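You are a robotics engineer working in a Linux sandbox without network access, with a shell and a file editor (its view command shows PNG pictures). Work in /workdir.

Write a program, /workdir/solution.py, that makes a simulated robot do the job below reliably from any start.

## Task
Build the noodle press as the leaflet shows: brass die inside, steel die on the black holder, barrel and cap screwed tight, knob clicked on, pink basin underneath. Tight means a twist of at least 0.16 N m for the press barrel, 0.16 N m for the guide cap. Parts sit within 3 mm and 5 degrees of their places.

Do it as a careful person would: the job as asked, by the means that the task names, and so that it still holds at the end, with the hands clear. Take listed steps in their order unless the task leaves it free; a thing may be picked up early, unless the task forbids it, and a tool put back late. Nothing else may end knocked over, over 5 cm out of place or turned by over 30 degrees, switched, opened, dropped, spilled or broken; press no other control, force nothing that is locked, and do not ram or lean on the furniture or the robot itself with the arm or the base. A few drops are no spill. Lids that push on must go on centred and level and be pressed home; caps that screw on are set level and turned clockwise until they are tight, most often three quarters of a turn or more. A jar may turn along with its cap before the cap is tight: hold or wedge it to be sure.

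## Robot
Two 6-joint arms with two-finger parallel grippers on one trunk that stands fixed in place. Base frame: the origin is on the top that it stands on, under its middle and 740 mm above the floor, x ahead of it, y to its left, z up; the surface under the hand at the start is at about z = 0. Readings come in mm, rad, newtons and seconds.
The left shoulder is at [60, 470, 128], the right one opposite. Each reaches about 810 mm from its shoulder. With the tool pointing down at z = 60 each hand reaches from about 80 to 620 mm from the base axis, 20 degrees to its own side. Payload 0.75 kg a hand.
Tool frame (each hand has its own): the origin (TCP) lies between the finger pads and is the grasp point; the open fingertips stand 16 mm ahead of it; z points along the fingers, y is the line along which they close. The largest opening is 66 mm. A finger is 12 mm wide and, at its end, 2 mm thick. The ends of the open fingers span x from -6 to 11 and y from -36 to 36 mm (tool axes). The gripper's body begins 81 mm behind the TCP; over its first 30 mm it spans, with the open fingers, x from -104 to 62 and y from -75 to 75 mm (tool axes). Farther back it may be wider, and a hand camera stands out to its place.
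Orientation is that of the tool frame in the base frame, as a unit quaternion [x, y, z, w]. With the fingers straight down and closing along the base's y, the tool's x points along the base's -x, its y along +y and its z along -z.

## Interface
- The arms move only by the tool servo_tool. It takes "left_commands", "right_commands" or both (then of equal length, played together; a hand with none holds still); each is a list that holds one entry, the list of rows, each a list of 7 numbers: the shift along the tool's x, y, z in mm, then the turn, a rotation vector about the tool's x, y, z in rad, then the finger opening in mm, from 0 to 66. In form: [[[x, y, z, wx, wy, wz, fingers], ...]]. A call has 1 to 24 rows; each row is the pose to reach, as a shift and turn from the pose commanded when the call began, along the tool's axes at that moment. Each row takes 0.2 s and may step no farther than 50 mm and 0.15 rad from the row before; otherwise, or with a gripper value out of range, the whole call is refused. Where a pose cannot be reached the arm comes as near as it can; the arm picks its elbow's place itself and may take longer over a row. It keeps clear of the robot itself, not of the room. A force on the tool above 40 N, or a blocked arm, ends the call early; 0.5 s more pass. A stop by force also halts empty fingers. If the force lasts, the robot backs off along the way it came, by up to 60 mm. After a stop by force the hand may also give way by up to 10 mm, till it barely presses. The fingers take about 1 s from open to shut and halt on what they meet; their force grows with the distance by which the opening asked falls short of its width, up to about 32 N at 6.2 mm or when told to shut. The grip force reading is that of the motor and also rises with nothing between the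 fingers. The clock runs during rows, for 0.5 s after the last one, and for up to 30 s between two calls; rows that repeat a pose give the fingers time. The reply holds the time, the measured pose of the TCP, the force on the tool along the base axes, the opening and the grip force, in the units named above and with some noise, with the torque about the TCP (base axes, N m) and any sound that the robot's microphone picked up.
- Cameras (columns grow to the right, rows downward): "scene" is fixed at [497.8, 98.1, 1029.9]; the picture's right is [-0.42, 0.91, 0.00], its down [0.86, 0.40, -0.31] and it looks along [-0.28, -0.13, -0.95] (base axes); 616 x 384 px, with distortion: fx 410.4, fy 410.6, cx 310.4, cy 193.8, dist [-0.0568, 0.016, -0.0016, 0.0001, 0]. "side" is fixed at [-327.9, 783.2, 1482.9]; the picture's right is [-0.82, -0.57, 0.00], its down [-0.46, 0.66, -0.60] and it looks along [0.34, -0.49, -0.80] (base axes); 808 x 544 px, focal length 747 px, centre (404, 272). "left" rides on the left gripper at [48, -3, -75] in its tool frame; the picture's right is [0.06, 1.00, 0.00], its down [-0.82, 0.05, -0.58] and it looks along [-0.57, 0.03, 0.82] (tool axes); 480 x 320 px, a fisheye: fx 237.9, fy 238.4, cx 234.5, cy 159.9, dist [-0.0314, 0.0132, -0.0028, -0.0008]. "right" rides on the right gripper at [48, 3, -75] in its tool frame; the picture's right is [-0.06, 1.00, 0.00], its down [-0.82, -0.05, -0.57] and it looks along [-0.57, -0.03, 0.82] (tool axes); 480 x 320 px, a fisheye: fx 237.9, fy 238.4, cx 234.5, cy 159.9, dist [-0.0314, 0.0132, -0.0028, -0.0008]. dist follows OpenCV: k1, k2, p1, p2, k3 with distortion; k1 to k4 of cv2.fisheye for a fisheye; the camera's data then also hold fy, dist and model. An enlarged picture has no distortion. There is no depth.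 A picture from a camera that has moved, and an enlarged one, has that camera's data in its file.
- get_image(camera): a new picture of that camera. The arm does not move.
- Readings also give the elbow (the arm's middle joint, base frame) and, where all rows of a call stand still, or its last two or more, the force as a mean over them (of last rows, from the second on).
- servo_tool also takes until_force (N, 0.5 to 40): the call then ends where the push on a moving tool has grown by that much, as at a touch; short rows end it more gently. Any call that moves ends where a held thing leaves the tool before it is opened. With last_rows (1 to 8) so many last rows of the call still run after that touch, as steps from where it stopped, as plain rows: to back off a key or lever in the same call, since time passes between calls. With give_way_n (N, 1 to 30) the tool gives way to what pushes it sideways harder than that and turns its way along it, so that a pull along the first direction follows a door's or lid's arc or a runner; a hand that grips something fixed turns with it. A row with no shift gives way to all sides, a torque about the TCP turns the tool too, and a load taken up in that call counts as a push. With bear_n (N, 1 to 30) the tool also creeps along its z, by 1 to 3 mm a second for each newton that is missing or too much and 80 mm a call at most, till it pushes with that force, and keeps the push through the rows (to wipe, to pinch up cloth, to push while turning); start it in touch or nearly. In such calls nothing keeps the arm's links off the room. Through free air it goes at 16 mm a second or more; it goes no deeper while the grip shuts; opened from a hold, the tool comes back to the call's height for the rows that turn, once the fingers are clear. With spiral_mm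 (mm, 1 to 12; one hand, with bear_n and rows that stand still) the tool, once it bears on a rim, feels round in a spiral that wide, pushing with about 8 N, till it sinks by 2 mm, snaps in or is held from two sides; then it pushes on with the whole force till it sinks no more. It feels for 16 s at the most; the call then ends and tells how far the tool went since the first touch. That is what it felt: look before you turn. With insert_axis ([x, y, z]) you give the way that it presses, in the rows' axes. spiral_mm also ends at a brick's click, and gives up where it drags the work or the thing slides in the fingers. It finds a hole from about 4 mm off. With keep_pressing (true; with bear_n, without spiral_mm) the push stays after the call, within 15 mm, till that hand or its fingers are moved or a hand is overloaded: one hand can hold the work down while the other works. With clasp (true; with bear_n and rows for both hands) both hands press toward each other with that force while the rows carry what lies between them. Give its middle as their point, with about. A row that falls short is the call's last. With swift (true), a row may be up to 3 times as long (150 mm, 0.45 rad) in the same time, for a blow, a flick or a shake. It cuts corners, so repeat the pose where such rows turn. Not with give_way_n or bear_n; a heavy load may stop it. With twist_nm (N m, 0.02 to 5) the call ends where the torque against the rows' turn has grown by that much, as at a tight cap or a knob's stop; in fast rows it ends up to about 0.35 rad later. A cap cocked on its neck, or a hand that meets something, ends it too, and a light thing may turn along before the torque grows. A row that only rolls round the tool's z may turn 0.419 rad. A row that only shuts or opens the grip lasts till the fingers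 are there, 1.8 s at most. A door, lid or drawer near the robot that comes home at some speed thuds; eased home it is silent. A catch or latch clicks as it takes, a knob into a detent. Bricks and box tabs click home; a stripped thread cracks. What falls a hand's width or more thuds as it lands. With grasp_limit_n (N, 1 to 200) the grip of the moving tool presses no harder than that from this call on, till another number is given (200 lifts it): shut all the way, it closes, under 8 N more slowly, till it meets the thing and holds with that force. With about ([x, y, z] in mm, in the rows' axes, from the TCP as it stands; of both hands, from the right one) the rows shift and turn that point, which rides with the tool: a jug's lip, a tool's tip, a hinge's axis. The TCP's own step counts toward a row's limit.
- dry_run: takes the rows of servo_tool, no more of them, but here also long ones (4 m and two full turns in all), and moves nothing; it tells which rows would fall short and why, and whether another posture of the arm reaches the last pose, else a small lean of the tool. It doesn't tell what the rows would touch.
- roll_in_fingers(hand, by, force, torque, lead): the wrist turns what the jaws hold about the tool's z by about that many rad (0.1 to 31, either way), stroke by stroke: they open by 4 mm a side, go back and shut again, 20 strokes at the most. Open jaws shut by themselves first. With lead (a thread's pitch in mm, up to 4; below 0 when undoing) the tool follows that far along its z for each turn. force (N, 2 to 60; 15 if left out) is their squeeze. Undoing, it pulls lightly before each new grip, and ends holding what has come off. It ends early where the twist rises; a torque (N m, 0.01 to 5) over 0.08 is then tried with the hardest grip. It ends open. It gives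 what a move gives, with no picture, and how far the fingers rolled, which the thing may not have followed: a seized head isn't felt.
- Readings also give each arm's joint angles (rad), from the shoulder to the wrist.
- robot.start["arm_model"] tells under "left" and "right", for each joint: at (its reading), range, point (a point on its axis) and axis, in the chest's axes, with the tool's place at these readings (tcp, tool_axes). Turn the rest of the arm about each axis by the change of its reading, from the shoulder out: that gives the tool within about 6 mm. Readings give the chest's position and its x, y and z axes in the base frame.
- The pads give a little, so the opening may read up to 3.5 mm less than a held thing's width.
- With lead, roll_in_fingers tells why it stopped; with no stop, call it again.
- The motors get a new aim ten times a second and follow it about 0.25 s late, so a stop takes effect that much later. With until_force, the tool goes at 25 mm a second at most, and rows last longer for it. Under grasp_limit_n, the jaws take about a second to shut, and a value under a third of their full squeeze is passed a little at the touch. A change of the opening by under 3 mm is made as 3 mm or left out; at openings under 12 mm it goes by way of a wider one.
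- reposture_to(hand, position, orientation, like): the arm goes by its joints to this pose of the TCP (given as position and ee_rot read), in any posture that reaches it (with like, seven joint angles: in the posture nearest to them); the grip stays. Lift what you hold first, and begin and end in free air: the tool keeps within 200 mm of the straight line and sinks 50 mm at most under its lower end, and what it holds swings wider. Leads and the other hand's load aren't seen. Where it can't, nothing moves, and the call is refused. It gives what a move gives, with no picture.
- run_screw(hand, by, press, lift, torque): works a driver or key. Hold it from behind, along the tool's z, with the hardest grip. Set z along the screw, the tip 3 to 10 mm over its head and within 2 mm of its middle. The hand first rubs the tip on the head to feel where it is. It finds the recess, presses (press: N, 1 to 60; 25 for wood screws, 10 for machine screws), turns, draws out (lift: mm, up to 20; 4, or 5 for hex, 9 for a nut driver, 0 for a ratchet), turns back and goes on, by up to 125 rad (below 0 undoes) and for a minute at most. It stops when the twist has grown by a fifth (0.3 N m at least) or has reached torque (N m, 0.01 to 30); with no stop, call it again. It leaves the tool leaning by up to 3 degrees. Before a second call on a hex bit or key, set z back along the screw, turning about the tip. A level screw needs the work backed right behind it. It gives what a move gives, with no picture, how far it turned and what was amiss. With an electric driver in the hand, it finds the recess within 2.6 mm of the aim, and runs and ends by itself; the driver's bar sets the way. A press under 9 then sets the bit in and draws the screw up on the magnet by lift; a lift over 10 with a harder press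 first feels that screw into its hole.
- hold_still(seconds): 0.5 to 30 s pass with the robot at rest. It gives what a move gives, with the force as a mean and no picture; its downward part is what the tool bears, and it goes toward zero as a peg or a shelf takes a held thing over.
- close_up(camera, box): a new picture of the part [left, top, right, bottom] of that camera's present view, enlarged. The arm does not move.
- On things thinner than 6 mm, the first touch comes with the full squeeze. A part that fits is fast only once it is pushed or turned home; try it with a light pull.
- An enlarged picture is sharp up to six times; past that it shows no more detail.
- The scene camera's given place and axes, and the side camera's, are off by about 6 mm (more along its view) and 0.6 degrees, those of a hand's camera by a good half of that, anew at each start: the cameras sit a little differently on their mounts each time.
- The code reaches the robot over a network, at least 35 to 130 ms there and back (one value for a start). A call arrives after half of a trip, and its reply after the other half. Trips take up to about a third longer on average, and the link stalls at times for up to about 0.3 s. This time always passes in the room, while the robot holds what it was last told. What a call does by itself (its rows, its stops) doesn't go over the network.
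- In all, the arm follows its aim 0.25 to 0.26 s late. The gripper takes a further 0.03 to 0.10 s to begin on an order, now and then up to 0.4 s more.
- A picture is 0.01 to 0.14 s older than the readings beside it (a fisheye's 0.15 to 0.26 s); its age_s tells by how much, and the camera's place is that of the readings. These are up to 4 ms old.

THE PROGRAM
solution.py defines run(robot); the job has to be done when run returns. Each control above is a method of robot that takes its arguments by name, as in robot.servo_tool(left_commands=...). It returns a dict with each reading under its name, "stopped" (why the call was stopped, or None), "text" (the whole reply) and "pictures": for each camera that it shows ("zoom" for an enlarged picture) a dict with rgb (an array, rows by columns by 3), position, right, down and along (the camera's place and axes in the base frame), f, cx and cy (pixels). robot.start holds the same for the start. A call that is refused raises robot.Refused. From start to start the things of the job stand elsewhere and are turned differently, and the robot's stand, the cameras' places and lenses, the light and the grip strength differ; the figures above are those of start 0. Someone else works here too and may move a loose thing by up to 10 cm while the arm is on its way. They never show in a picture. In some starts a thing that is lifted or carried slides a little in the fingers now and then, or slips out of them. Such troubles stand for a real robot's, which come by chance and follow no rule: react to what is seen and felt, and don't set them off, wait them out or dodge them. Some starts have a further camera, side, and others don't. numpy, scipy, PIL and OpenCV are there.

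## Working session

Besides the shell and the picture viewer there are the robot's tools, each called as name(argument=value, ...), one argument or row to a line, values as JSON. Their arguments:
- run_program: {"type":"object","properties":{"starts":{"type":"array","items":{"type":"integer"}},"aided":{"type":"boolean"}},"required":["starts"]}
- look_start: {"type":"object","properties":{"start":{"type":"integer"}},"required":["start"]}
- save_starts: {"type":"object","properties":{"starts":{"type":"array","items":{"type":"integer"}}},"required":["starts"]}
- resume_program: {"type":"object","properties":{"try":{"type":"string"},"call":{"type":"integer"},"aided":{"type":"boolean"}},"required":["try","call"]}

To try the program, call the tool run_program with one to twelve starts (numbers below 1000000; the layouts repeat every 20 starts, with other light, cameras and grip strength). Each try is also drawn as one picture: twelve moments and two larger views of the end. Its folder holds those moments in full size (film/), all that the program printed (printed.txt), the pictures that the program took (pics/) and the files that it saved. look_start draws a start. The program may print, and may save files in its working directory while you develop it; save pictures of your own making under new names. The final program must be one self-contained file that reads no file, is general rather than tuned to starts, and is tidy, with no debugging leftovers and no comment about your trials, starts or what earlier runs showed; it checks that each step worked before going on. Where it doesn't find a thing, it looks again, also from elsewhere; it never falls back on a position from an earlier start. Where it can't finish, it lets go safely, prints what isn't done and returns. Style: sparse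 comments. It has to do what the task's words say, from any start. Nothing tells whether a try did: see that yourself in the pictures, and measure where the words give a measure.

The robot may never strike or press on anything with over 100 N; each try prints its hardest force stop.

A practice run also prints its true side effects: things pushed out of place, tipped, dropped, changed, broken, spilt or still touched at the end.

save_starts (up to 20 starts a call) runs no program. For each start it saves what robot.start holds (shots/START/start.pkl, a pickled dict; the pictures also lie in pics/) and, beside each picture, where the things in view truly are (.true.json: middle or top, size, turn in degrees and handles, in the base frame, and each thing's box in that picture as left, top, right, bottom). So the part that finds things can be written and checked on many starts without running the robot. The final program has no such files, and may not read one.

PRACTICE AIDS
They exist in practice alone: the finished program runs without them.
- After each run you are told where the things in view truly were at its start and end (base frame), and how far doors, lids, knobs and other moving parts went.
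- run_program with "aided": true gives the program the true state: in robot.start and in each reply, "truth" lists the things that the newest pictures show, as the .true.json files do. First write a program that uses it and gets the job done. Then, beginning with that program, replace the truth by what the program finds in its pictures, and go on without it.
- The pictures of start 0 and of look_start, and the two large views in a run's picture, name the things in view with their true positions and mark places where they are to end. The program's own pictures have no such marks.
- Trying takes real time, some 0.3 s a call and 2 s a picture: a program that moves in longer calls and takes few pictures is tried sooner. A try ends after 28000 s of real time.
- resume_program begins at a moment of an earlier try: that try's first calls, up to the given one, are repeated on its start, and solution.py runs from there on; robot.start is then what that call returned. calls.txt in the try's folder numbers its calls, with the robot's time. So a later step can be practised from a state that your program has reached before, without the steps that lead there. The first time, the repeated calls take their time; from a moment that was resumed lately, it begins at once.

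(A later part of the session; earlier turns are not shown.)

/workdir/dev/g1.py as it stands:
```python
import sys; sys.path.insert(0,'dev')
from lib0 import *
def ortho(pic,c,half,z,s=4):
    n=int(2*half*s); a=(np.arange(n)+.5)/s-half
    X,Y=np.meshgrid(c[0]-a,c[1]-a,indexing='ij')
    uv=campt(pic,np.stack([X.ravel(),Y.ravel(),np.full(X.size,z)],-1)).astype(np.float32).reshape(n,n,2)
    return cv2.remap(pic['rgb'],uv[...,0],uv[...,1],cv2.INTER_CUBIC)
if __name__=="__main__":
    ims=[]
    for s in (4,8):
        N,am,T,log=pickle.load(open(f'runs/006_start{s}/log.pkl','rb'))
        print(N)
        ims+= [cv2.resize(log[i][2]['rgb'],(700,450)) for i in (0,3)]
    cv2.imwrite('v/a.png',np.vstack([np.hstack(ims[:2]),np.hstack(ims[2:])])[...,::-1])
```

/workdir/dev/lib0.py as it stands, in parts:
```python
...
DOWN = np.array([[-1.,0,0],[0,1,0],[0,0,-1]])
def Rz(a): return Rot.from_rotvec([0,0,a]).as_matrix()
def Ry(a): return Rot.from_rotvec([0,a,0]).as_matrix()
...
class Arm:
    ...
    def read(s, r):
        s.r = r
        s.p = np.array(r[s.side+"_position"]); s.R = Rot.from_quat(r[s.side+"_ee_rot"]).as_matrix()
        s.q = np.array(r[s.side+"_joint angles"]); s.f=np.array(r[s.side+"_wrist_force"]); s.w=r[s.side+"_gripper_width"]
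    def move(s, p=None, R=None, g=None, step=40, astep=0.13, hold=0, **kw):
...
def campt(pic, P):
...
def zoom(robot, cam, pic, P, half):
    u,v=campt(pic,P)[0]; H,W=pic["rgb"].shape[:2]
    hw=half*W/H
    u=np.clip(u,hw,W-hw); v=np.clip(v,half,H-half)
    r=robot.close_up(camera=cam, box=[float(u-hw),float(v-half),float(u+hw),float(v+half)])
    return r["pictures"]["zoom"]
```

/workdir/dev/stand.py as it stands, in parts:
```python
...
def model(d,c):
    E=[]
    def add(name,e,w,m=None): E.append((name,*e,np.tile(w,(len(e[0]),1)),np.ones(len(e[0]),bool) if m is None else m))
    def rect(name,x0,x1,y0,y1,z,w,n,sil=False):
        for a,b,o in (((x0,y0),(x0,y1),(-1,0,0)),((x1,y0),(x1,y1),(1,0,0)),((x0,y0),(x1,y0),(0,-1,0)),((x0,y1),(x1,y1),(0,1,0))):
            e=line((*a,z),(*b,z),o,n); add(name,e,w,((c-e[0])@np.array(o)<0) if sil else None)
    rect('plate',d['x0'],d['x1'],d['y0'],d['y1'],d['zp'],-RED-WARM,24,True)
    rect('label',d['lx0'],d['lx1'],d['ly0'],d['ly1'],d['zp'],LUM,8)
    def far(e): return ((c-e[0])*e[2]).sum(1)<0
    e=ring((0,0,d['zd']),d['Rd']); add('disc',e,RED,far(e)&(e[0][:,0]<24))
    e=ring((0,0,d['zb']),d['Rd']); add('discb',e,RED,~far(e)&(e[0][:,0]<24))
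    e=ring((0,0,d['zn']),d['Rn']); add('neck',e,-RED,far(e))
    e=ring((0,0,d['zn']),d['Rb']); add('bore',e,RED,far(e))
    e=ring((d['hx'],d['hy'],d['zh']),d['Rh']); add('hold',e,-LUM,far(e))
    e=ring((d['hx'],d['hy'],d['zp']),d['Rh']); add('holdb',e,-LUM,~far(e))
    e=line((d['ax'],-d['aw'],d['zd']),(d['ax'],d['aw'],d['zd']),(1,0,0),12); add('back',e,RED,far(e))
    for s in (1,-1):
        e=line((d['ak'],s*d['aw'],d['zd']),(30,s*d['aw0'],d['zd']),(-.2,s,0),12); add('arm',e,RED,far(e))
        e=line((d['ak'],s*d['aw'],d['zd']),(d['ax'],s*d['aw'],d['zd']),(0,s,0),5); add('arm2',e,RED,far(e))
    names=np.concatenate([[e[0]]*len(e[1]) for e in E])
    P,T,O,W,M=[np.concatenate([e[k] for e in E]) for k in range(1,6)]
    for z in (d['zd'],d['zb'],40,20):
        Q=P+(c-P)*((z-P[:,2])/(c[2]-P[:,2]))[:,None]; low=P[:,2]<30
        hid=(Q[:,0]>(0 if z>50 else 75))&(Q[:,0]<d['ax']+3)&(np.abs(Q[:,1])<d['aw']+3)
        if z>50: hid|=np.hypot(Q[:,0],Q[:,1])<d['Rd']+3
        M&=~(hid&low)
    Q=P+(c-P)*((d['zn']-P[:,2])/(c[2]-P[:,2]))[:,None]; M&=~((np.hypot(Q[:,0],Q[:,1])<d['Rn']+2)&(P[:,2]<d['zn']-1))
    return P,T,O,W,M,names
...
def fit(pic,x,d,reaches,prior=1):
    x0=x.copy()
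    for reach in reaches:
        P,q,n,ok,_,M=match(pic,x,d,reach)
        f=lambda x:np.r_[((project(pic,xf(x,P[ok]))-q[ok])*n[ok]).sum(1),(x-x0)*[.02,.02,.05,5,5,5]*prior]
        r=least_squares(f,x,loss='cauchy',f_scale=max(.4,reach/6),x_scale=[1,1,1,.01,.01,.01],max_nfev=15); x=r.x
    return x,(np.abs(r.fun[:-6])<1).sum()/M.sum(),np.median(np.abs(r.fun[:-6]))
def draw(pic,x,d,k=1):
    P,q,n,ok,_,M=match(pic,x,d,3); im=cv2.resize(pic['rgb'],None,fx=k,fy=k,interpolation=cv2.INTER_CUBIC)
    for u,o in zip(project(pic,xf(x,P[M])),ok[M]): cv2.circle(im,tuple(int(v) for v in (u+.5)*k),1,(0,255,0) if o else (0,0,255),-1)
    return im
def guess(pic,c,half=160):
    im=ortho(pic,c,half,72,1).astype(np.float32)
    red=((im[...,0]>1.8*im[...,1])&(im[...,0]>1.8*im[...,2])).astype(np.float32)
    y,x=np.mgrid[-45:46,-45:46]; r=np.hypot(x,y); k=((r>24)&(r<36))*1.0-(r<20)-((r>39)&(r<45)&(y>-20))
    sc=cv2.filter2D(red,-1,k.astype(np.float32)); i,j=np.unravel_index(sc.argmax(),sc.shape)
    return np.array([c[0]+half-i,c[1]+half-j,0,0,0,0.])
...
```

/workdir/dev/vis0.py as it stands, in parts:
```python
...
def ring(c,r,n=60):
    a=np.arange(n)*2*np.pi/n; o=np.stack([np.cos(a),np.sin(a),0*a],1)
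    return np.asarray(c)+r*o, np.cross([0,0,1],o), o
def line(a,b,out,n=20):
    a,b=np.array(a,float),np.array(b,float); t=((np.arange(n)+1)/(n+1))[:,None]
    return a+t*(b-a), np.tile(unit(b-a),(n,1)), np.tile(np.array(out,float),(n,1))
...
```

View /workdir/v/a.png

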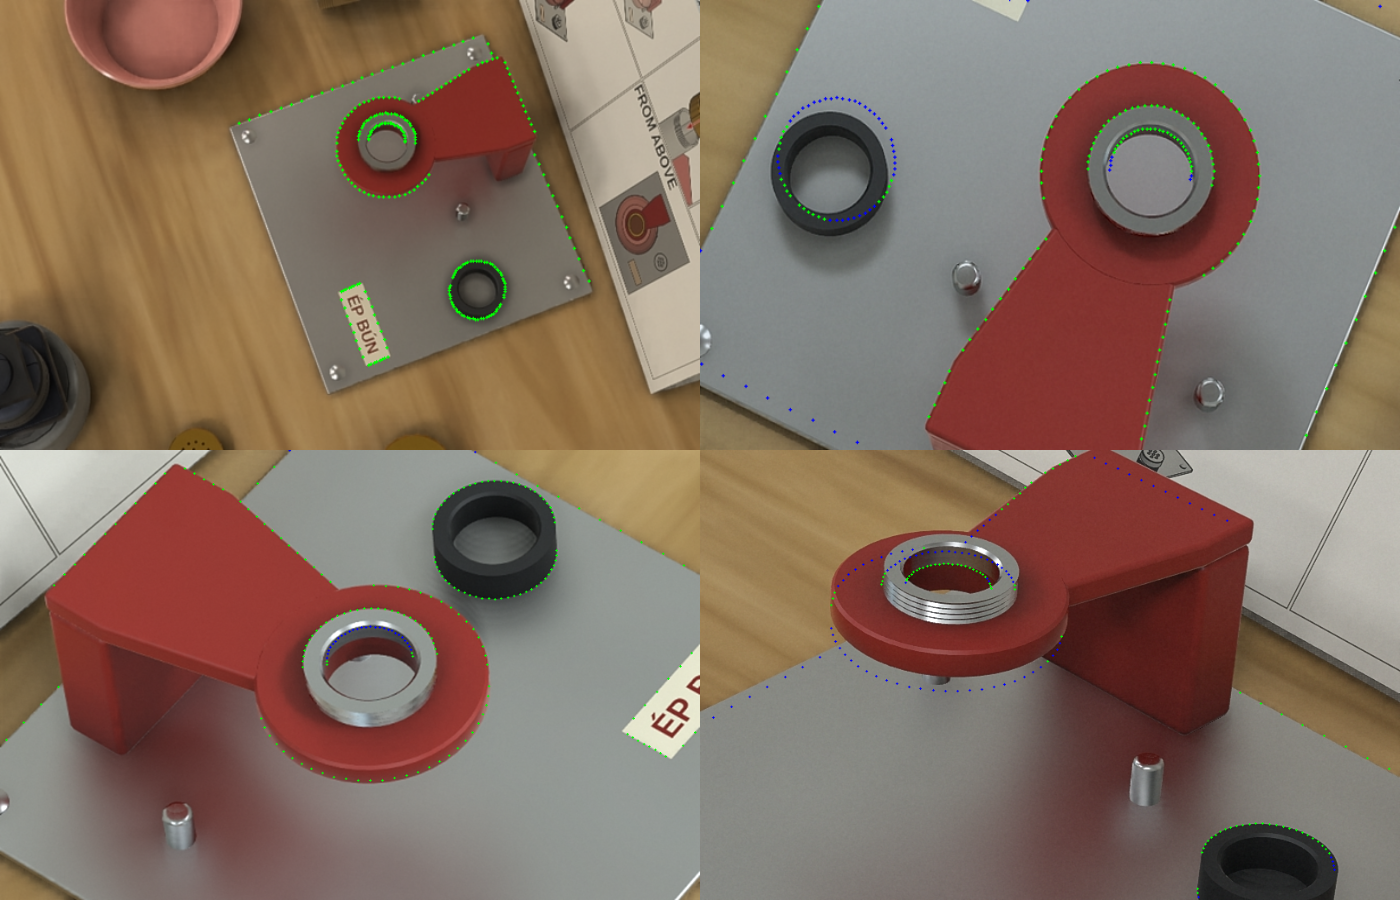

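```bash
cd /workdir; python3 - <<'EOF'
import re
s=open('dev/stand.py').read()
s=re.sub(r"D=dict\(x0.*\n","D=dict(x0=-100,x1=120,y0=-140,y1=85,zp=4,lx0=-65,lx1=-45,ly0=-130,ly1=-70,Rd=36.8,zd=84,zb=75,Rn=21,zn=93,Rb=14.5,hx=35,hy=-108,Rh=20.8,zh=18,Ri=15.5,ax=105.5,aw=33.7,aw0=22,ak=82)\n",s,1)
s=s.replace("ring((0,0,d['zn']),d['Rb'])","ring((0,0,d['zd']),d['Rb'])").replace("half,72,1","half,84,1")
open('dev/stand.py','w').write(s)
EOF
python3 dev/stand.py | tail -4
cat > dev/h1.py <<'EOF'
import sys; sys.path.insert(0,'dev')
from stand import *
D=pickle.load(open('dev/standD.pkl','rb'))
np.set_printoptions(suppress=True,linewidth=200)
ims=[]
for s in map(int,sys.argv[1:]):
    N,am,T,log=pickle.load(open(f'runs/006_start{s}/log.pkl','rb'))
    xs=[fit(l[2],guess(l[2],N),D,[14,10,6,3],10)[0] for l in log[:3:2]]
    print('stand',np.round(xs[0][:3],1),np.round(xs[1][:3],1))
    S=np.r_[(xs[0][:2]+xs[1][:2])/2,0]
    for side,r,pic in log[4:]:
        x=guess(pic,N,80); best=None
        x,q,m=fit(pic,x,D,[16,12,10,8,6,4,3,2],.3)
        R=Rot.from_rotvec(x[3:]).as_matrix().T   # apparent -> true
        Ct=R@(pic['position']-x[:3])+S
        tcp=np.array(r[side+'_position']); Tt=R@(tcp-x[:3])+S
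        Rm=Rot.from_quat(r[side+'_ee_rot']).as_matrix(); w=Rot.from_matrix(R).as_rotvec()
        print(side[0],np.round(tcp).astype(int),'dTCP',np.round(Tt-tcp,1),'dR',np.round(np.degrees(w),2),'tool',np.round(Rm.T@(Tt-tcp),1),np.round(np.degrees(Rm.T@w),2),round(q,2),np.round(r[side+'_joint angles'],2)[[0,1,3,4,5,6]])
        ims.append(draw(pic,x,D))
cv2.imwrite('v/a.png',np.vstack([np.hstack([ims[i] for i in ij]) for ij in ((0,1,11),(18,29,34))])[...,::-1])
EOF
python3 dev/h1.py 2
```

```text
0.11724711668344286 {'x0': -99.78, 'x1': 119.63, 'y0': -139.5, 'y1': 84.76, 'zp': 4.0, 'lx0': -65.0, 'lx1': -44.81, 'ly0': -130.12, 'ly1': -69.95, 'Rd': 36.64, 'zd': 84.01, 'zb': 75.69, 'Rn': 20.91, 'zn': 92.96, 'Rb': 14.5, 'hx': 35.01, 'hy': -107.95, 'Rh': 20.7, 'zh': 18.13, 'Ri': 15.5, 'ax': 105.24, 'aw': 33.56, 'aw0': 21.98, 'ak': 82.0}
[0.33 0.69 0.59] [0.02 0.34 0.  ] [  3.   -1.6  -5.3  -5.    5.5  19.8  -0.8  -6.7  -7.5   3.1   8.3  14.9
 -12.   -7.8   2.5  -1.2   3.3   1.  -15.6   3.2   3.3   3.3   5.7  -9.
  -9.   -3.8  -2.9  -3.4  -2.9  -0.5   7.5   8.3   7.2  -4.   -3.1]
stand [254.9   9.3  -8.9] [262.9   5.2  -3.4]
l [263  12 202] dTCP [-5.5 -6.5 -3.5] dR [ 0.27 -1.6  -0.9 ] tool [ 5.5 -6.5  3.4] [-0.27 -1.6   0.89] 0.84 [ 1.16  0.54  0.87 -0.    1.73  1.15]
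l [264   9 129] dTCP [-5.4 -6.7 -3.5] dR [ 0.34 -1.55 -1.23] tool [ 5.4 -6.7  3.4] [-0.34 -1.56  1.22] 0.76 [ 1.16  0.54  1.11 -0.    1.49  1.15]
l [263  12 202] dTCP [-5.4 -6.3 -3.7] dR [ 0.3  -1.61 -0.9 ] tool [ 5.4 -6.4  3.7] [-0.3  -1.61  0.89] 0.84 [ 1.16  0.54  0.87 -0.    1.73  1.15]
l [263  11 268] dTCP [-6.3 -5.6 -4.4] dR [ 0.12 -1.38 -0.36] tool [ 6.3 -5.6  4.3] [-0.12 -1.38  0.36] 0.86 [ 1.16  0.76  0.24 -0.    2.14  1.15]
l [302   9 177] dTCP [-4.8 -6.5 -3.7] dR [ 0.33 -1.28 -0.86] tool [ 4.8 -6.5  3.6] [-0.33 -1.3   0.83] 0.65 [ 1.09  0.65  0.77 -0.    1.74  1.09]
l [222   8 179] dTCP [-5.9 -6.7 -3.6] dR [ 0.25 -1.76 -1.05] tool [ 5.8 -6.9  3.4] [-0.26 -1.78  1.01] 0.79 [ 1.24  0.49  1.04 -0.    1.63  1.23]
l [262  12 187] dTCP [-5.5 -6.5 -3.7] dR [ 0.28 -1.62 -1.01] tool [ 5.5 -6.5  3.6] [-0.27 -1.63  1.  ] 0.84 [ 1.16  0.53  0.94 -0.    1.67  1.16]
l [262  89 181] dTCP [-5.1 -5.5 -4.2] dR [ 0.2  -1.58 -1.26] tool [ 5.1 -5.6  4.1] [-0.19 -1.6   1.24] 0.78 [ 1.09  0.26  1.38 -0.    1.51  1.09]
l [265 -38 187] dTCP [-6.7 -6.8 -3.9] dR [ 0.44 -1.55 -0.49] tool [ 6.8 -6.8  3.9] [-0.44 -1.56  0.49] 0.81 [ 1.19  0.91  0.25 -0.    1.99  1.19]
l [261  20 178] dTCP [-5.3 -6.3 -3.8] dR [ 0.31 -1.59 -1.05] tool [ 5.3 -6.4  3.7] [-0.3  -1.61  1.02] 0.86 [ 1.15  0.5   1.01 -0.    1.64  1.15]
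l [262  19 178] dTCP [-6.9 -7.1 -3.7] dR [ 0.1  -1.49 -1.07] tool [-0.3 -9.9  3.6] [-1.15 -0.98  1.05] 0.91 [ 1.15  0.5   1.01 -0.    1.64  0.35]
l [262  20 179] dTCP [-8.2 -6.6 -3.7] dR [ 0.01 -1.14 -0.98] tool [-6.6 -8.2  3.6] [-1.15 -0.    0.96] 0.86 [ 1.15  0.5   1.02 -0.01  1.64 -0.41]
l [262  20 179] dTCP [-7.  -7.1 -3.9] dR [ 0.11 -1.48 -1.05] tool [ -0.3 -10.    3.8] [-1.15 -0.95  1.03] 0.91 [ 1.15  0.5   1.02 -0.01  1.64  0.34]
l [262  20 179] dTCP [-5.2 -6.3 -3.5] dR [ 0.29 -1.6  -1.09] tool [ 5.2 -6.3  3.4] [-0.3  -1.61  1.07] 0.85 [ 1.15  0.5   1.02 -0.01  1.64  1.14]
l [262  21 180] dTCP [-4.4 -5.3 -3.7] dR [ 0.46 -1.53 -1.06] tool [ 6.6 -2.   3.6] [ 0.49 -1.53  1.04] 0.75 [ 1.15  0.5   1.02 -0.01  1.64  1.74]
l [262  20 180] dTCP [-5.1 -6.5 -3.5] dR [ 0.31 -1.6  -1.06] tool [ 5.1 -6.5  3.5] [-0.3  -1.62  1.04] 0.85 [ 1.15  0.5   1.02 -0.    1.64  1.15]
l [244  62 142] dTCP [-7.  -9.5 -1.8] dR [ 0.18 -1.63 -1.6 ] tool [ -1.8 -11.4   3. ] [-0.46 -0.89  2.06] 0.9 [ 1.22  0.06  1.88 -0.23  0.75  0.46]
l [260  22 187] dTCP [-5.3 -6.5 -3.8] dR [ 0.28 -1.6  -1.04] tool [ 5.3 -6.6  3.7] [-0.28 -1.6   1.04] 0.85 [ 1.15  0.48  1.03 -0.01  1.63  1.14]
r [264   8 202] dTCP [-14.3   5.    6.1] dR [ 1.68 -0.7   1.32] tool [14.3  4.9 -6.2] [-1.68 -0.7  -1.31] 0.88 [ 1.17  0.64  0.69 -0.    1.8   1.17]
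r [265  10 122] dTCP [-13.4   5.2   6.1] dR [ 1.7  -0.7   1.17] tool [13.5  5.1 -6.1] [-1.69 -0.71 -1.17] 0.77 [ 1.17  0.63  0.99 -0.    1.54  1.17]
r [264   8 201] dTCP [-14.1   4.8   6.2] dR [ 1.66 -0.72  1.34] tool [14.1  4.7 -6.3] [-1.67 -0.72 -1.33] 0.89 [ 1.17  0.65  0.69 -0.    1.81  1.17]
r [264   8 241] dTCP [-13.9   5.4   6.3] dR [ 1.6  -0.7   1.44] tool [13.9  5.4 -6.3] [-1.61 -0.68 -1.44] 0.87 [ 1.17  0.8   0.26 -0.    2.07  1.17]
r [302  10 150] dTCP [-12.6   4.8   6.3] dR [ 1.73 -0.6   1.3 ] tool [12.7  4.6 -6.3] [-1.73 -0.61 -1.3 ] 0.74 [ 1.1   0.72  0.74 -0.    1.7   1.11]
r [222   9 149] dTCP [-14.6   5.1   5.9] dR [ 1.74 -0.66  1.32] tool [14.6  5.  -6. ] [-1.74 -0.69 -1.31] 0.78 [ 1.25  0.56  1.02 -0.    1.58  1.24]
r [263   7 158] dTCP [-13.8   4.9   6.3] dR [ 1.72 -0.67  1.27] tool [13.8  4.8 -6.4] [-1.73 -0.65 -1.27] 0.8 [ 1.17  0.6   0.91 -0.    1.63  1.18]
r [262 -71 152] dTCP [-13.4   3.4   5.9] dR [ 2.34 -0.8   1.28] tool [13.4  3.2 -5.9] [-2.34 -0.81 -1.28] 0.74 [ 1.1   0.33  1.38 -0.    1.44  1.11]
r [264  52 159] dTCP [-13.6   6.6   6.6] dR [ 1.5  -0.76  1.36] tool [13.6  6.6 -6.7] [-1.51 -0.75 -1.36] 0.82 [ 1.2   0.96  0.24 -0.    1.94  1.2 ]
r [261  -5 148] dTCP [-13.8   5.    6.4] dR [ 1.81 -0.7   1.28] tool [13.8  4.8 -6.5] [-1.81 -0.71 -1.27] 0.79 [ 1.16  0.56  1.03 -0.    1.57  1.17]
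r [261  -6 149] dTCP [-16.8   2.9   6.5] dR [ 2.07 -0.63  1.25] tool [ 9.7 13.9 -6.6] [-0.99 -1.93 -1.24] 0.76 [ 1.16  0.55  1.03 -0.    1.57  0.37]
r [261  -7 149] dTCP [-16.8  -0.9   6.6] dR [ 2.18 -0.14  1.2 ] tool [ 1.  16.8 -6.6] [ 0.16 -2.18 -1.19] 0.47 [ 1.16  0.55  1.03 -0.01  1.57 -0.41]
r [262  -7 150] dTCP [-16.5   2.7   6.4] dR [ 2.06 -0.64  1.28] tool [ 9.6 13.7 -6.4] [-0.95 -1.94 -1.26] 0.75 [ 1.16  0.55  1.03 -0.01  1.57  0.36]
r [262  -7 150] dTCP [-14.2   4.6   6.5] dR [ 1.84 -0.71  1.29] tool [14.2  4.7 -6.6] [-1.83 -0.75 -1.28] 0.79 [ 1.16  0.55  1.03 -0.    1.57  1.15]
r [262  -7 151] dTCP [-11.4   4.7   6. ] dR [ 1.5  -0.76  1.22] tool [12.  -2.6 -6.1] [-1.68  0.2  -1.21] 0.87 [ 1.16  0.55  1.03 -0.    1.57  1.76]
r [261  -6 151] dTCP [-13.9   4.8   6.3] dR [ 1.83 -0.73  1.3 ] tool [13.9  4.7 -6.3] [-1.83 -0.74 -1.3 ] 0.8 [ 1.16  0.55  1.03 -0.    1.57  1.16]
r [246 -48 112] dTCP [-18.7   0.8   6.7] dR [ 1.68 -0.77  1.37] tool [  6.7  14.9 -11.4] [-1.05 -1.8  -0.97] 0.61 [ 1.23  0.14  1.88 -0.27  0.68  0.52]
r [260  -8 158] dTCP [-14.3   4.6   6.3] dR [ 1.81 -0.72  1.3 ] tool [14.2  4.7 -6.4] [-1.82 -0.73 -1.29] 0.8 [ 1.17  0.53  1.04 -0.01  1.57  1.16]<stdin>:3: DeprecationWarning: 'count' is passed as positional argument
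```

View /workdir/v/a.png

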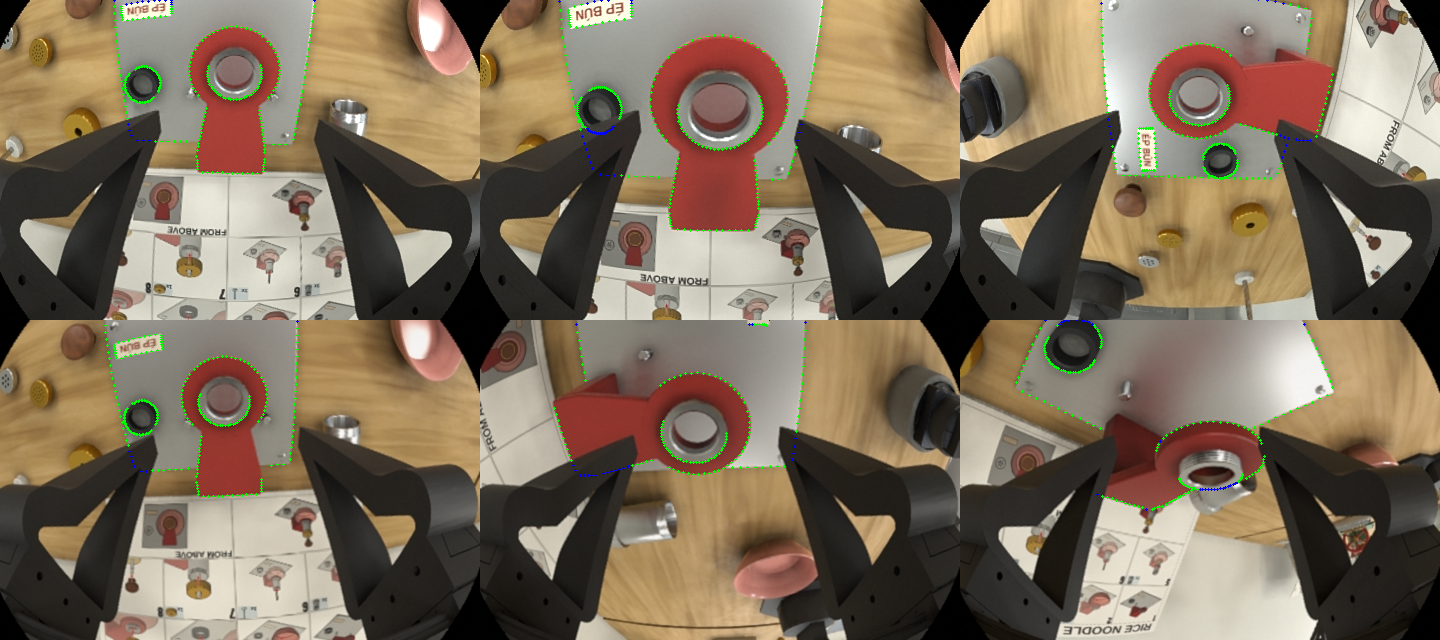

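```bash
cd /workdir
cat > dev/h2.py <<'EOF'
import sys; sys.path.insert(0,'dev')
from stand import *
from lib0 import Rz,Ry
D=pickle.load(open('dev/standD.pkl','rb'))
np.set_printoptions(suppress=True,linewidth=200,precision=2)
import os
if not os.path.exists('dev/h2.pkl'):
    out={}
    for s in (0,2,4,8):
        N,am,T,log=pickle.load(open(f'runs/006_start{s}/log.pkl','rb'))
        S=fit(log[0][2],guess(log[0][2],N),D,[14,10,6,3],10)[0]; obs=[]
        for side,r,pic in log[4:]:
            x,q,m=fit(pic,guess(pic,N,80),D,[16,12,10,8,6,4,3,2],.3)
            if q>.6: obs.append((side,r,{k:v for k,v in pic.items() if k not in('rgb','chan')},x))
        out[s]=(S,obs)
    pickle.dump(out,open('dev/h2.pkl','wb'))
out=pickle.load(open('dev/h2.pkl','rb'))
def fk(side,q):
    s=1 if side=='right' else -1
    A=Rz(q[0])@Ry(q[1]); Sh=np.array([60,-470*s,128]); E=Sh+A@np.array([59.55,0,300.])
    F=A@Ry(q[2]); W=E+F@np.array([0,0,300.]); G=F@Rz(q[3]); R=G@Ry(q[4])@Rz(q[5])
    ax=[np.array([0,0,1.]),A[:,1],A[:,1],F[:,2],G[:,1],R[:,2]]; pt=[Sh,Sh,E,W,W,W]
    return W+R[:,2]*199.7,R,np.array(ax),np.array(pt)
def Q(side,r):
    s=1 if side=='right' else -1; q=r[side+'_joint angles']; return np.array([s*q[0],q[1],q[3],s*q[4],q[5],s*q[6]])
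for s,(S,obs) in out.items():
  for mode in ('off','off+sag','off+sag+base'):
    def f(v):
        res=[]
        for side,r,pic,x in obs:
            a=v[2:].reshape(2,-1)[int(side=='right')]; q=Q(side,r); p,R,ax,pt=fk(side,q)
            m=[(pt[1]*.5+pt[2]*.5,.8,1),(pt[2]*.5+pt[3]*.5,.7,2),(pt[3]*.6+p*.4,.8,4)]
            tau=np.array([sum(np.cross(c-pt[j],[0,0,-9.81*w])@ax[j]/1000 for c,w,k in m if k>=j) for j in range(6)])
            dq=a[:6]*.01+(tau*np.r_[0,a[12],a[13],a[14],a[14],0]*.002 if 'sag' in mode else 0)
            p2,R2,_,_=fk(side,q+dq)
            if 'base' in mode:
                B=Rot.from_rotvec(np.r_[a[15:17],0]*.01).as_matrix(); p2=pt[0]+B@(p2-pt[0])+a[17:20]; R2=B@R2
            C=np.array([pic['right'],pic['down'],pic['along']]).T
            Ct=R2@Rot.from_rotvec(a[6:9]*.01).as_matrix()@R.T@C; ct=p2+R2@(R.T@(pic['position']-p)+a[9:12])
            Rx_=Rot.from_rotvec(x[3:]).as_matrix().T; cm=Rx_@(pic['position']-x[:3])+np.r_[v[:2],0]; Cm=Rx_@C
            res.append(np.r_[ct-cm,np.degrees(Rot.from_matrix(Ct@Cm.T).as_rotvec())*3])
        pr=np.tile(np.r_[[.1]*6,[.6]*3,[.1]*3,[.1]*3,[.3]*2,[.1]*3],2)
        return np.r_[np.ravel(res),v[2:]*pr,(v[:2]-S[:2])*.03]
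    r=least_squares(f,np.r_[S[:2],np.zeros(40)],loss='soft_l1',f_scale=.5)
    e=r.fun[:6*len(obs)].reshape(-1,6); print(s,mode,len(obs),'rms',np.sqrt((e**2).mean(0)),'max',np.abs(e).max().round(2),r.x[:2]-S[:2]); print(r.x[2:].reshape(2,-1))
EOF
python3 dev/h2.py
```

```text
0 off 31 rms [0.52 0.53 0.22 0.38 0.23 0.25] max 1.43 [-7.55 -2.6 ]
[[-1.46  0.71 -0.03  6.09  2.25  0.37 -0.47 -0.59  0.01 -1.91 -0.2  -0.6  -0.   -0.   -0.    0.    0.   -0.    0.   -0.  ]
 [ 4.34  0.46 -0.36 -7.3  -1.49  5.71  0.44  0.12  0.14 -0.88 -2.    4.11  0.    0.    0.    0.    0.    0.    0.    0.  ]]
0 off+sag 31 rms [0.52 0.53 0.22 0.36 0.24 0.24] max 1.48 [-8.36 -2.78]
[[-1.62  0.37  0.37  6.1   2.23  0.22 -0.47 -0.57  0.   -1.91 -0.23 -0.44  0.16 -0.39 -0.34  0.   -0.    0.    0.   -0.  ]
 [ 4.47 -0.14  0.56 -7.28 -1.38  5.83  0.45  0.11  0.14 -0.9  -1.99  5.11  0.2  -1.12 -0.03  0.    0.    0.    0.    0.  ]]
0 off+sag+base 31 rms [0.34 0.45 0.19 0.31 0.17 0.18] max 1.37 [-5.32 -3.39]
[[-1.51  0.06  0.58  6.04  3.13  0.38 -0.41 -0.55  0.   -1.98 -0.19 -1.35  0.75 -0.42  0.41 -1.26 -0.93  4.28 -3.13 -5.47]
 [ 2.6   0.28  0.85 -6.39 -1.26  4.04  0.31  0.35  0.12 -0.88 -2.13  3.15  0.04 -1.41  0.01 -0.09 -1.27 -3.37  3.66 -3.32]]
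2 off 35 rms [0.39 0.54 0.25 0.41 0.24 0.11] max 2.05 [13.45  3.  ]
[[-0.46  0.12 -0.28  2.32 -0.21  1.43  0.11 -0.54  0.04 -1.09 -1.32  4.28 -0.    0.   -0.   -0.    0.    0.   -0.   -0.  ]
 [ 0.83 -1.    0.78  0.58 -2.85 -1.32  0.02 -0.58 -0.07  1.34  4.3  -3.04  0.    0.    0.    0.    0.    0.    0.    0.  ]]
2 off+sag 35 rms [0.39 0.48 0.19 0.37 0.24 0.11] max 1.63 [12.6   1.76]
[[-0.71  0.88  0.24  2.32 -0.28  1.18  0.08 -0.53  0.04 -1.1  -1.36  3.51 -0.32 -1.17 -0.83 -0.   -0.   -0.    0.    0.  ]
 [ 0.88 -2.73  3.01  0.56 -2.77 -1.27  0.   -0.56 -0.07  1.32  4.46 -1.16  0.65 -2.31  1.31  0.    0.    0.    0.    0.  ]]
2 off+sag+base 35 rms [0.36 0.36 0.17 0.29 0.16 0.1 ] max 1.38 [12.63  1.69]
[[-0.91  1.14  0.53  2.56  0.37  1.03  0.12 -0.53  0.03 -1.14 -1.33  3.92  0.32 -0.91  1.61 -2.13 -0.68  1.42 -2.37 -3.47]
 [ 0.23 -0.55  3.28  0.62 -2.6  -1.9  -0.13 -0.55 -0.08  1.3   4.24 -0.65  0.87 -2.27  2.02  2.59 -1.21 -2.55  2.17 -0.44]]
4 off 33 rms [0.41 0.41 0.28 0.3  0.4  0.3 ] max 1.19 [ -1.66 -10.2 ]
[[ 2.6  -1.39 -0.27 -4.67  3.52  2.57 -0.61 -0.33  0.02  0.69  4.53  2.47 -0.    0.   -0.   -0.    0.   -0.    0.   -0.  ]
 [ 1.04 -0.19  0.73 -1.42 -1.5  -0.37  0.27 -0.38  0.   -0.06 -1.79  5.35  0.    0.    0.    0.    0.    0.    0.    0.  ]]
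4 off+sag 33 rms [0.4  0.4  0.23 0.28 0.39 0.3 ] max 1.29 [ -2.64 -10.65]
[[ 2.39 -1.36  1.65 -4.67  3.47  2.37 -0.59 -0.34  0.02  0.69  4.52  2.52 -0.07 -2.69  0.15  0.   -0.    0.    0.   -0.  ]
 [ 1.15 -1.3   2.02 -1.42 -1.37 -0.25  0.25 -0.39  0.   -0.01 -1.77  6.75  0.43 -1.43  0.91  0.    0.    0.    0.    0.  ]]
4 off+sag+base 33 rms [0.34 0.34 0.21 0.25 0.34 0.26] max 1.14 [ -2.95 -10.34]
[[ 1.69 -0.72  1.08 -3.82  3.79  1.74 -0.7  -0.46  0.    0.77  4.45  2.42  0.36 -1.95  0.07 -1.86  0.05  1.27  0.56 -1.8 ]
 [ 0.86  1.03  2.18 -0.96 -1.52 -0.52  0.16 -0.19 -0.   -0.17 -1.71  6.42  0.25 -1.67  0.32  1.39 -1.54 -0.99  0.23  0.29]]
8 off 35 rms [0.4  0.35 0.37 0.31 0.21 0.2 ] max 1.82 [12.48 10.54]
[[-1.03  0.24 -0.21  2.42 -0.09 -1.1  -0.37 -0.65 -0.07  2.96  2.06 -1.88 -0.   -0.   -0.   -0.   -0.    0.   -0.    0.  ]
 [ 1.8   0.41 -0.64 -4.62 -0.15  1.94 -0.35 -0.39  0.01  0.35  5.36  1.85  0.    0.    0.    0.    0.    0.    0.    0.  ]]
8 off+sag 35 rms [0.39 0.36 0.33 0.31 0.21 0.2 ] max 1.62 [12.93 10.13]
[[-1.    1.23  0.22  2.4  -0.2  -1.08 -0.37 -0.67 -0.07  2.94  2.11 -3.03 -0.41 -1.02  0.55 -0.    0.   -0.   -0.   -0.  ]
 [ 1.69  0.52  0.   -4.63 -0.15  1.83 -0.36 -0.39  0.01  0.36  5.35  1.96 -0.09 -0.91  0.17  0.    0.    0.    0.    0.  ]]
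8 off+sag+base 35 rms [0.3  0.35 0.3  0.26 0.2  0.18] max 1.35 [11.25 10.74]
[[-0.74  0.95  0.93  1.76  0.21 -0.95 -0.24 -0.54 -0.06  2.91  2.16 -3.45 -0.04 -1.55 -0.68 -0.48 -1.26 -0.69 -0.59 -3.51]
 [ 1.95  0.79  0.13 -4.48 -0.14  2.1  -0.37 -0.37  0.02  0.33  5.37  1.14 -0.07 -0.94  0.2   0.25 -0.37 -0.15 -0.23 -1.05]]
```

```bash
cd /workdir
cat > dev/e4.py <<'EOF'
def run(robot):
    L=Arm(robot,"left"); R=Arm(robot,"right")
    T={t["name"]:t for t in robot.start["truth"]}
    log=[]
    def rd(A): 
        r=robot.hold_still(seconds=0.5); A.read(r); return {k:v for k,v in r.items() if k!="pictures"}
    for A,sg in ((L,1),(R,-1)):
        A.move([A.p[0]-30,A.p[1]+sg*80,max(280,A.p[2])],DOWN)
        A.move([330,400*sg,280],DOWN)
    pic=robot.get_image(camera="scene")["pictures"]["scene"]
    # right camera looks at the left gripper and at the pole
    L.move([250,130,260],DOWN)
    Rr=Rz(np.pi/2)@Ry(-0.9)@DOWN
    R.move([250,-230,330],Rr)
    for yaw in (0,-np.pi/2,-np.pi):
        L.move([250,130,260],Rz(yaw/2)@DOWN); L.move([250,130,260],Rz(yaw)@DOWN)
        r=rd(R); p=robot.get_image(camera="right")["pictures"]["right"]
        log.append(("grip",r,zoom(robot,"right",p,[250,130,350],75)))
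    L.move([250,130,260],Rz(-1.5)@DOWN); L.move([330,400,280],DOWN)
    R.move([300,-260,300],Rz(2.2)@Ry(-0.9)@DOWN)
    r=rd(R); log.append(("pole",r,robot.get_image(camera="right")["pictures"]["right"]))
    R.move([300,-300,280],Rz(1)@DOWN)
    for name,A,sg,h in (("fine die",R,-1,30),("coarse die",R,-1,30),("guide cap",R,-1,35),("wooden knob",R,-1,35),("press plunger",R,-1,60),("press barrel",L,1,50),("noodle basin",L,1,80)):
        c=np.array(T[name]["centre"]); az=np.arctan2(c[1]-470*sg,c[0]-60)
        u=np.array([np.cos(az),np.sin(az),0])
        for th,back,z in ((0.0,0,170),(0.6,60 if h<50 else 110,150 if h>50 else 70)):
            A.move([A.cp[0],A.cp[1],200]); A.move(np.r_[(c-u*back)[:2],200],Rz(az)@Ry(-th)@DOWN)
            A.move(np.r_[(c-u*back)[:2],z])
            r=rd(A); p=robot.get_image(camera=A.side)["pictures"][A.side]
            log.append((name,r,p))
            log.append((name,r,zoom(robot,A.side,p,c,min(105,max(20,1.15*h*238/np.linalg.norm(p["position"]-c))))))
        A.move([A.cp[0],A.cp[1],200])
    pickle.dump((T,log),open("log.pkl","wb"))
EOF
cat dev/lib0.py dev/e4.py > solution.py
```

```text
(no output)
```

run_program(
  starts=[19],
  aided=true,
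)

```text
start 19: the program ran to its end; ended at 112 s after 119 calls; force stops 0; side effects: none; picture: runs/009_start19/film.png
truly, at the start (base frame, mm): noodle basin middle [222.0, 179.0, 24.0], turned 13.0 degrees; fine die middle [415.0, -243.0, 8.0], turned -147.0 degrees; coarse die middle [290.0, -287.0, 8.0], turned 138.0 degrees; press plunger middle [511.0, -353.0, 63.0], turned 85.0 degrees; press barrel middle [465.0, 286.0, 27.0], turned -76.0 degrees; guide cap middle [304.0, -191.0, 11.0], turned 124.0 degrees; wooden knob middle [346.0, -391.0, 18.0], turned -2.0 degrees; leaflet middle [561.0, -5.0, 133.0], turned -89.0 degrees
truly, at the end (base frame, mm): noodle basin middle [222.0, 179.0, 24.0], turned 13.0 degrees; fine die middle [415.0, -243.0, 8.0], turned -147.0 degrees; coarse die middle [290.0, -287.0, 8.0], turned 138.0 degrees; press plunger middle [511.0, -353.0, 63.0], turned 85.0 degrees; press barrel middle [465.0, 286.0, 27.0], turned -76.0 degrees; guide cap middle [304.0, -191.0, 11.0], turned 124.0 degrees; wooden knob middle [346.0, -391.0, 18.0], turned -2.0 degrees; leaflet middle [561.0, -5.0, 133.0], turned -89.0 degrees
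```

```bash
cd /workdir; cat > dev/g4.py <<'EOF'
import sys,glob; sys.path.insert(0,'dev')
from g1 import *
T,log=pickle.load(open(glob.glob('runs/009_start19/log.pkl')[0],'rb'))
ims=[]
for k,r,p in log[:3]:
    # rectify on the plane through the left tool axis
    c=np.array(r['left_position']); s=2; a=np.arange(-140,140,1/s); b=np.arange(-40,240,1/s)[::-1]
    A,B=np.meshgrid(a,b); P=c+np.stack([A,0*A,B],-1)
    uv=campt(p,P.reshape(-1,3)).astype(np.float32).reshape(*A.shape,2)
    im=cv2.remap(p['rgb'],uv[...,0],uv[...,1],cv2.INTER_CUBIC); im=(255*(im/255.)**.6).astype(np.uint8)
    for x in range(-140,140,20): cv2.line(im,((x+140)*s,0),((x+140)*s,8 if x%100 else 560),(255,0,0),1); cv2.putText(im,str(x),((x+140)*s-8,20),0,.3,(255,0,0))
    for z in range(-40,240,20): cv2.line(im,(0,(240-z)*s),(8 if z%100 else 560,(240-z)*s),(255,0,0),1); cv2.putText(im,str(z),(10,(240-z)*s+3),0,.3,(255,0,0))
    ims.append(im); print(p['position'],c)
cv2.imwrite('v/a.png',np.hstack(ims)[...,::-1])
z=[cv2.resize(l[2]['rgb'],(330,330)) for l in log[5::2]]+[cv2.resize(log[3][2]['rgb'][::-1,::-1],(330,330))]
z=[i[::-1,::-1] for i in z[:-1]]+z[-1:]
cv2.imwrite('v/b.png',np.vstack([np.hstack(z[i:i+5]) for i in (0,5,10)])[...,::-1])
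EOF
python3 dev/g4.py
```

```text
[ 246.4 -320.3  339.1] [250.2 132.1 260.3]
[ 246.2 -320.2  338.6] [250.8 132.1 260.4]
[ 246.2 -320.1  338.3] [250.9 131.8 260.5]
```

View /workdir/v/a.png

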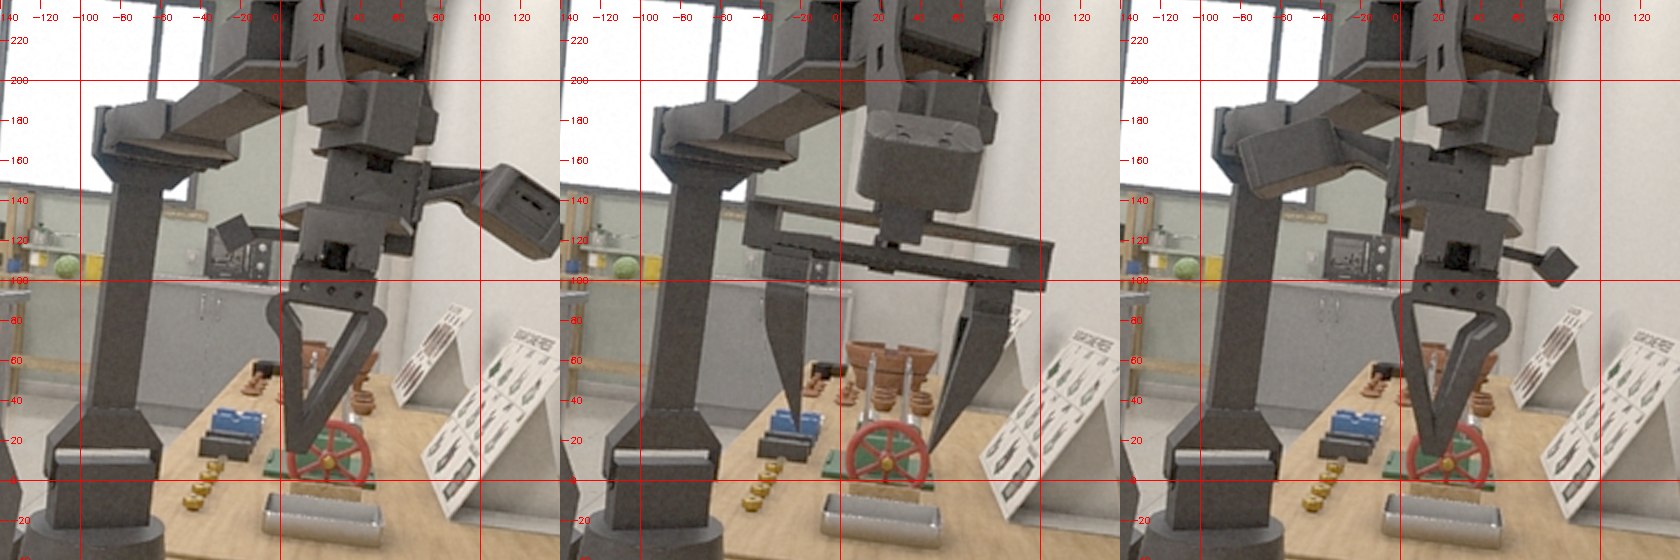

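View /workdir/v/b.png

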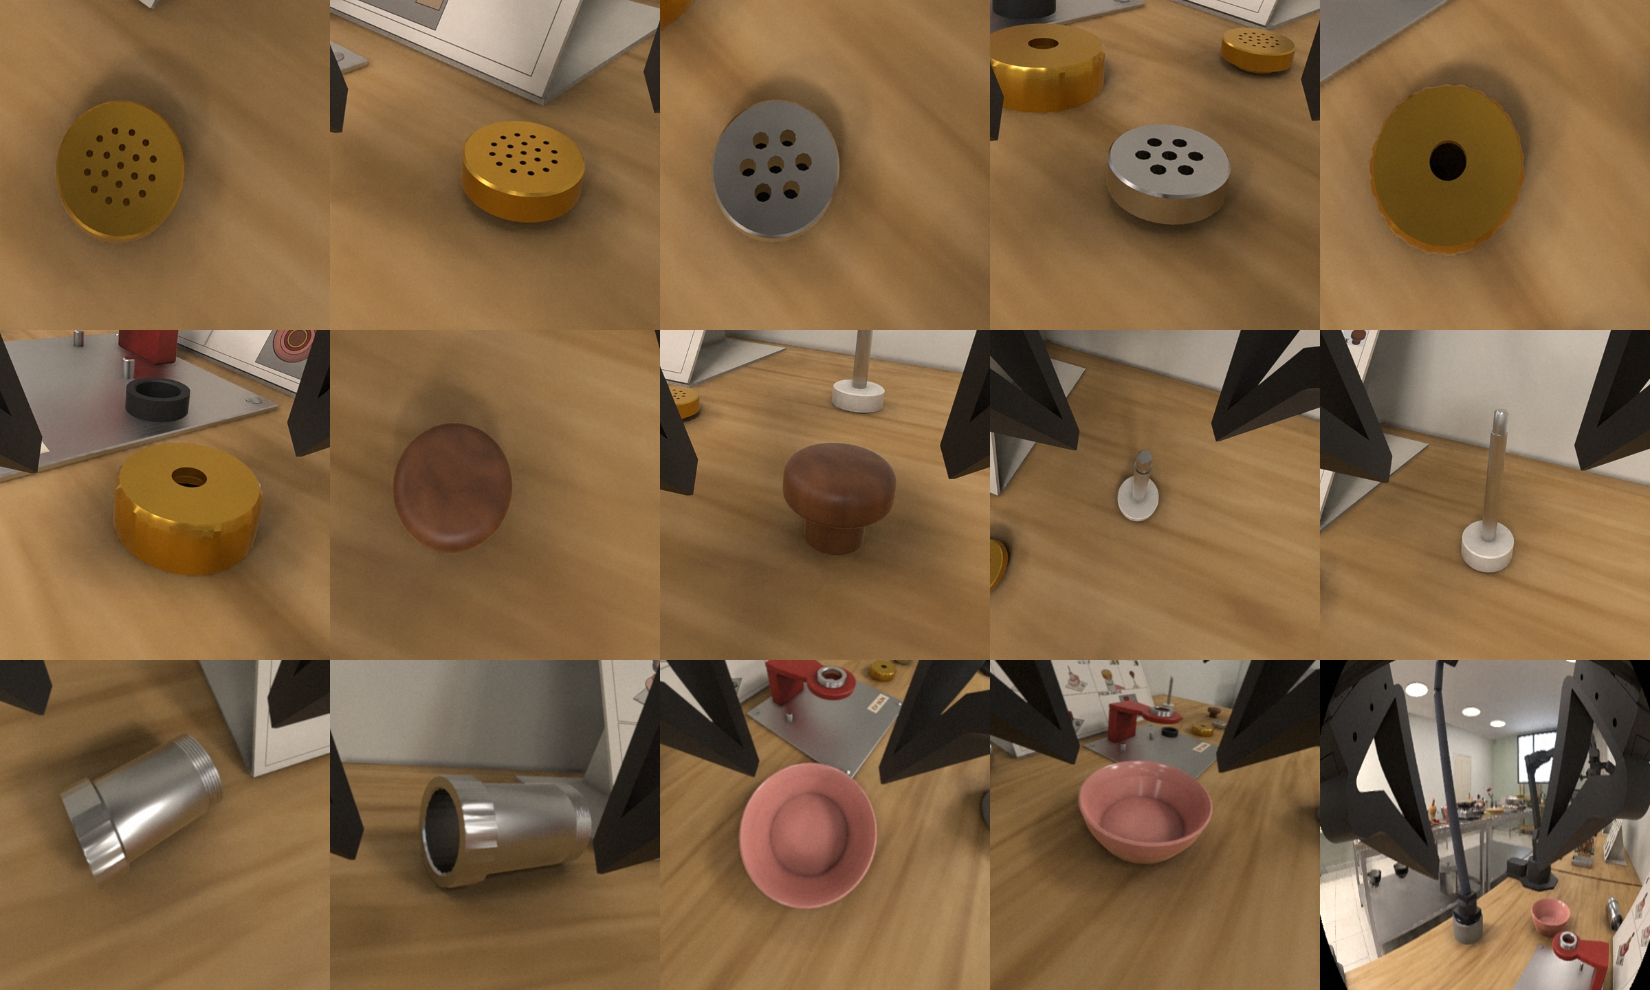

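```bash
cd /workdir
cat > dev/e5.py <<'EOF'
def run(robot):
    R=Arm(robot,"right"); L=Arm(robot,"left")
    L.move([300,400,280],DOWN)
    log=[]
    az=1.1; u=np.array([np.cos(az),np.sin(az),0]); t=np.array([-u[1],u[0],0]); z=np.array([0,0,1.])
    def rec(tag): log.append((tag,R.cp.copy(),R.cR.copy(),R.p.copy(),R.R.copy(),R.q.copy(),R.f.copy(),R.r["t"]))
    for P,th in (([310,50,230],0.55),([250,-250,170],0.3)):
        R.move([300,-150,240]); R.move(P,Rz(az)@Ry(-th)@DOWN); rec("go")
        for i in range(4): R.read(robot.hold_still(seconds=0.5)); rec("wait")
        for nm,d in (("z",z),("u",u),("t",t)):
            for s in [-1]*8+[1]*12+[-1]*4:
                R.move(R.cp+d*s*1.5); rec(nm)
        for k in range(2):
            R.move(R.cp+[0,0,30]); R.move(R.cp-[0,0,30]); rec("down30")
            for i in range(4): R.read(robot.hold_still(seconds=1)); rec("wait")
        R.read(robot.hold_still(seconds=10)); rec("wait10")
    pickle.dump(log,open("log.pkl","wb"))
EOF
cat dev/lib0.py dev/e5.py > solution.py
```

```text
(no output)
```

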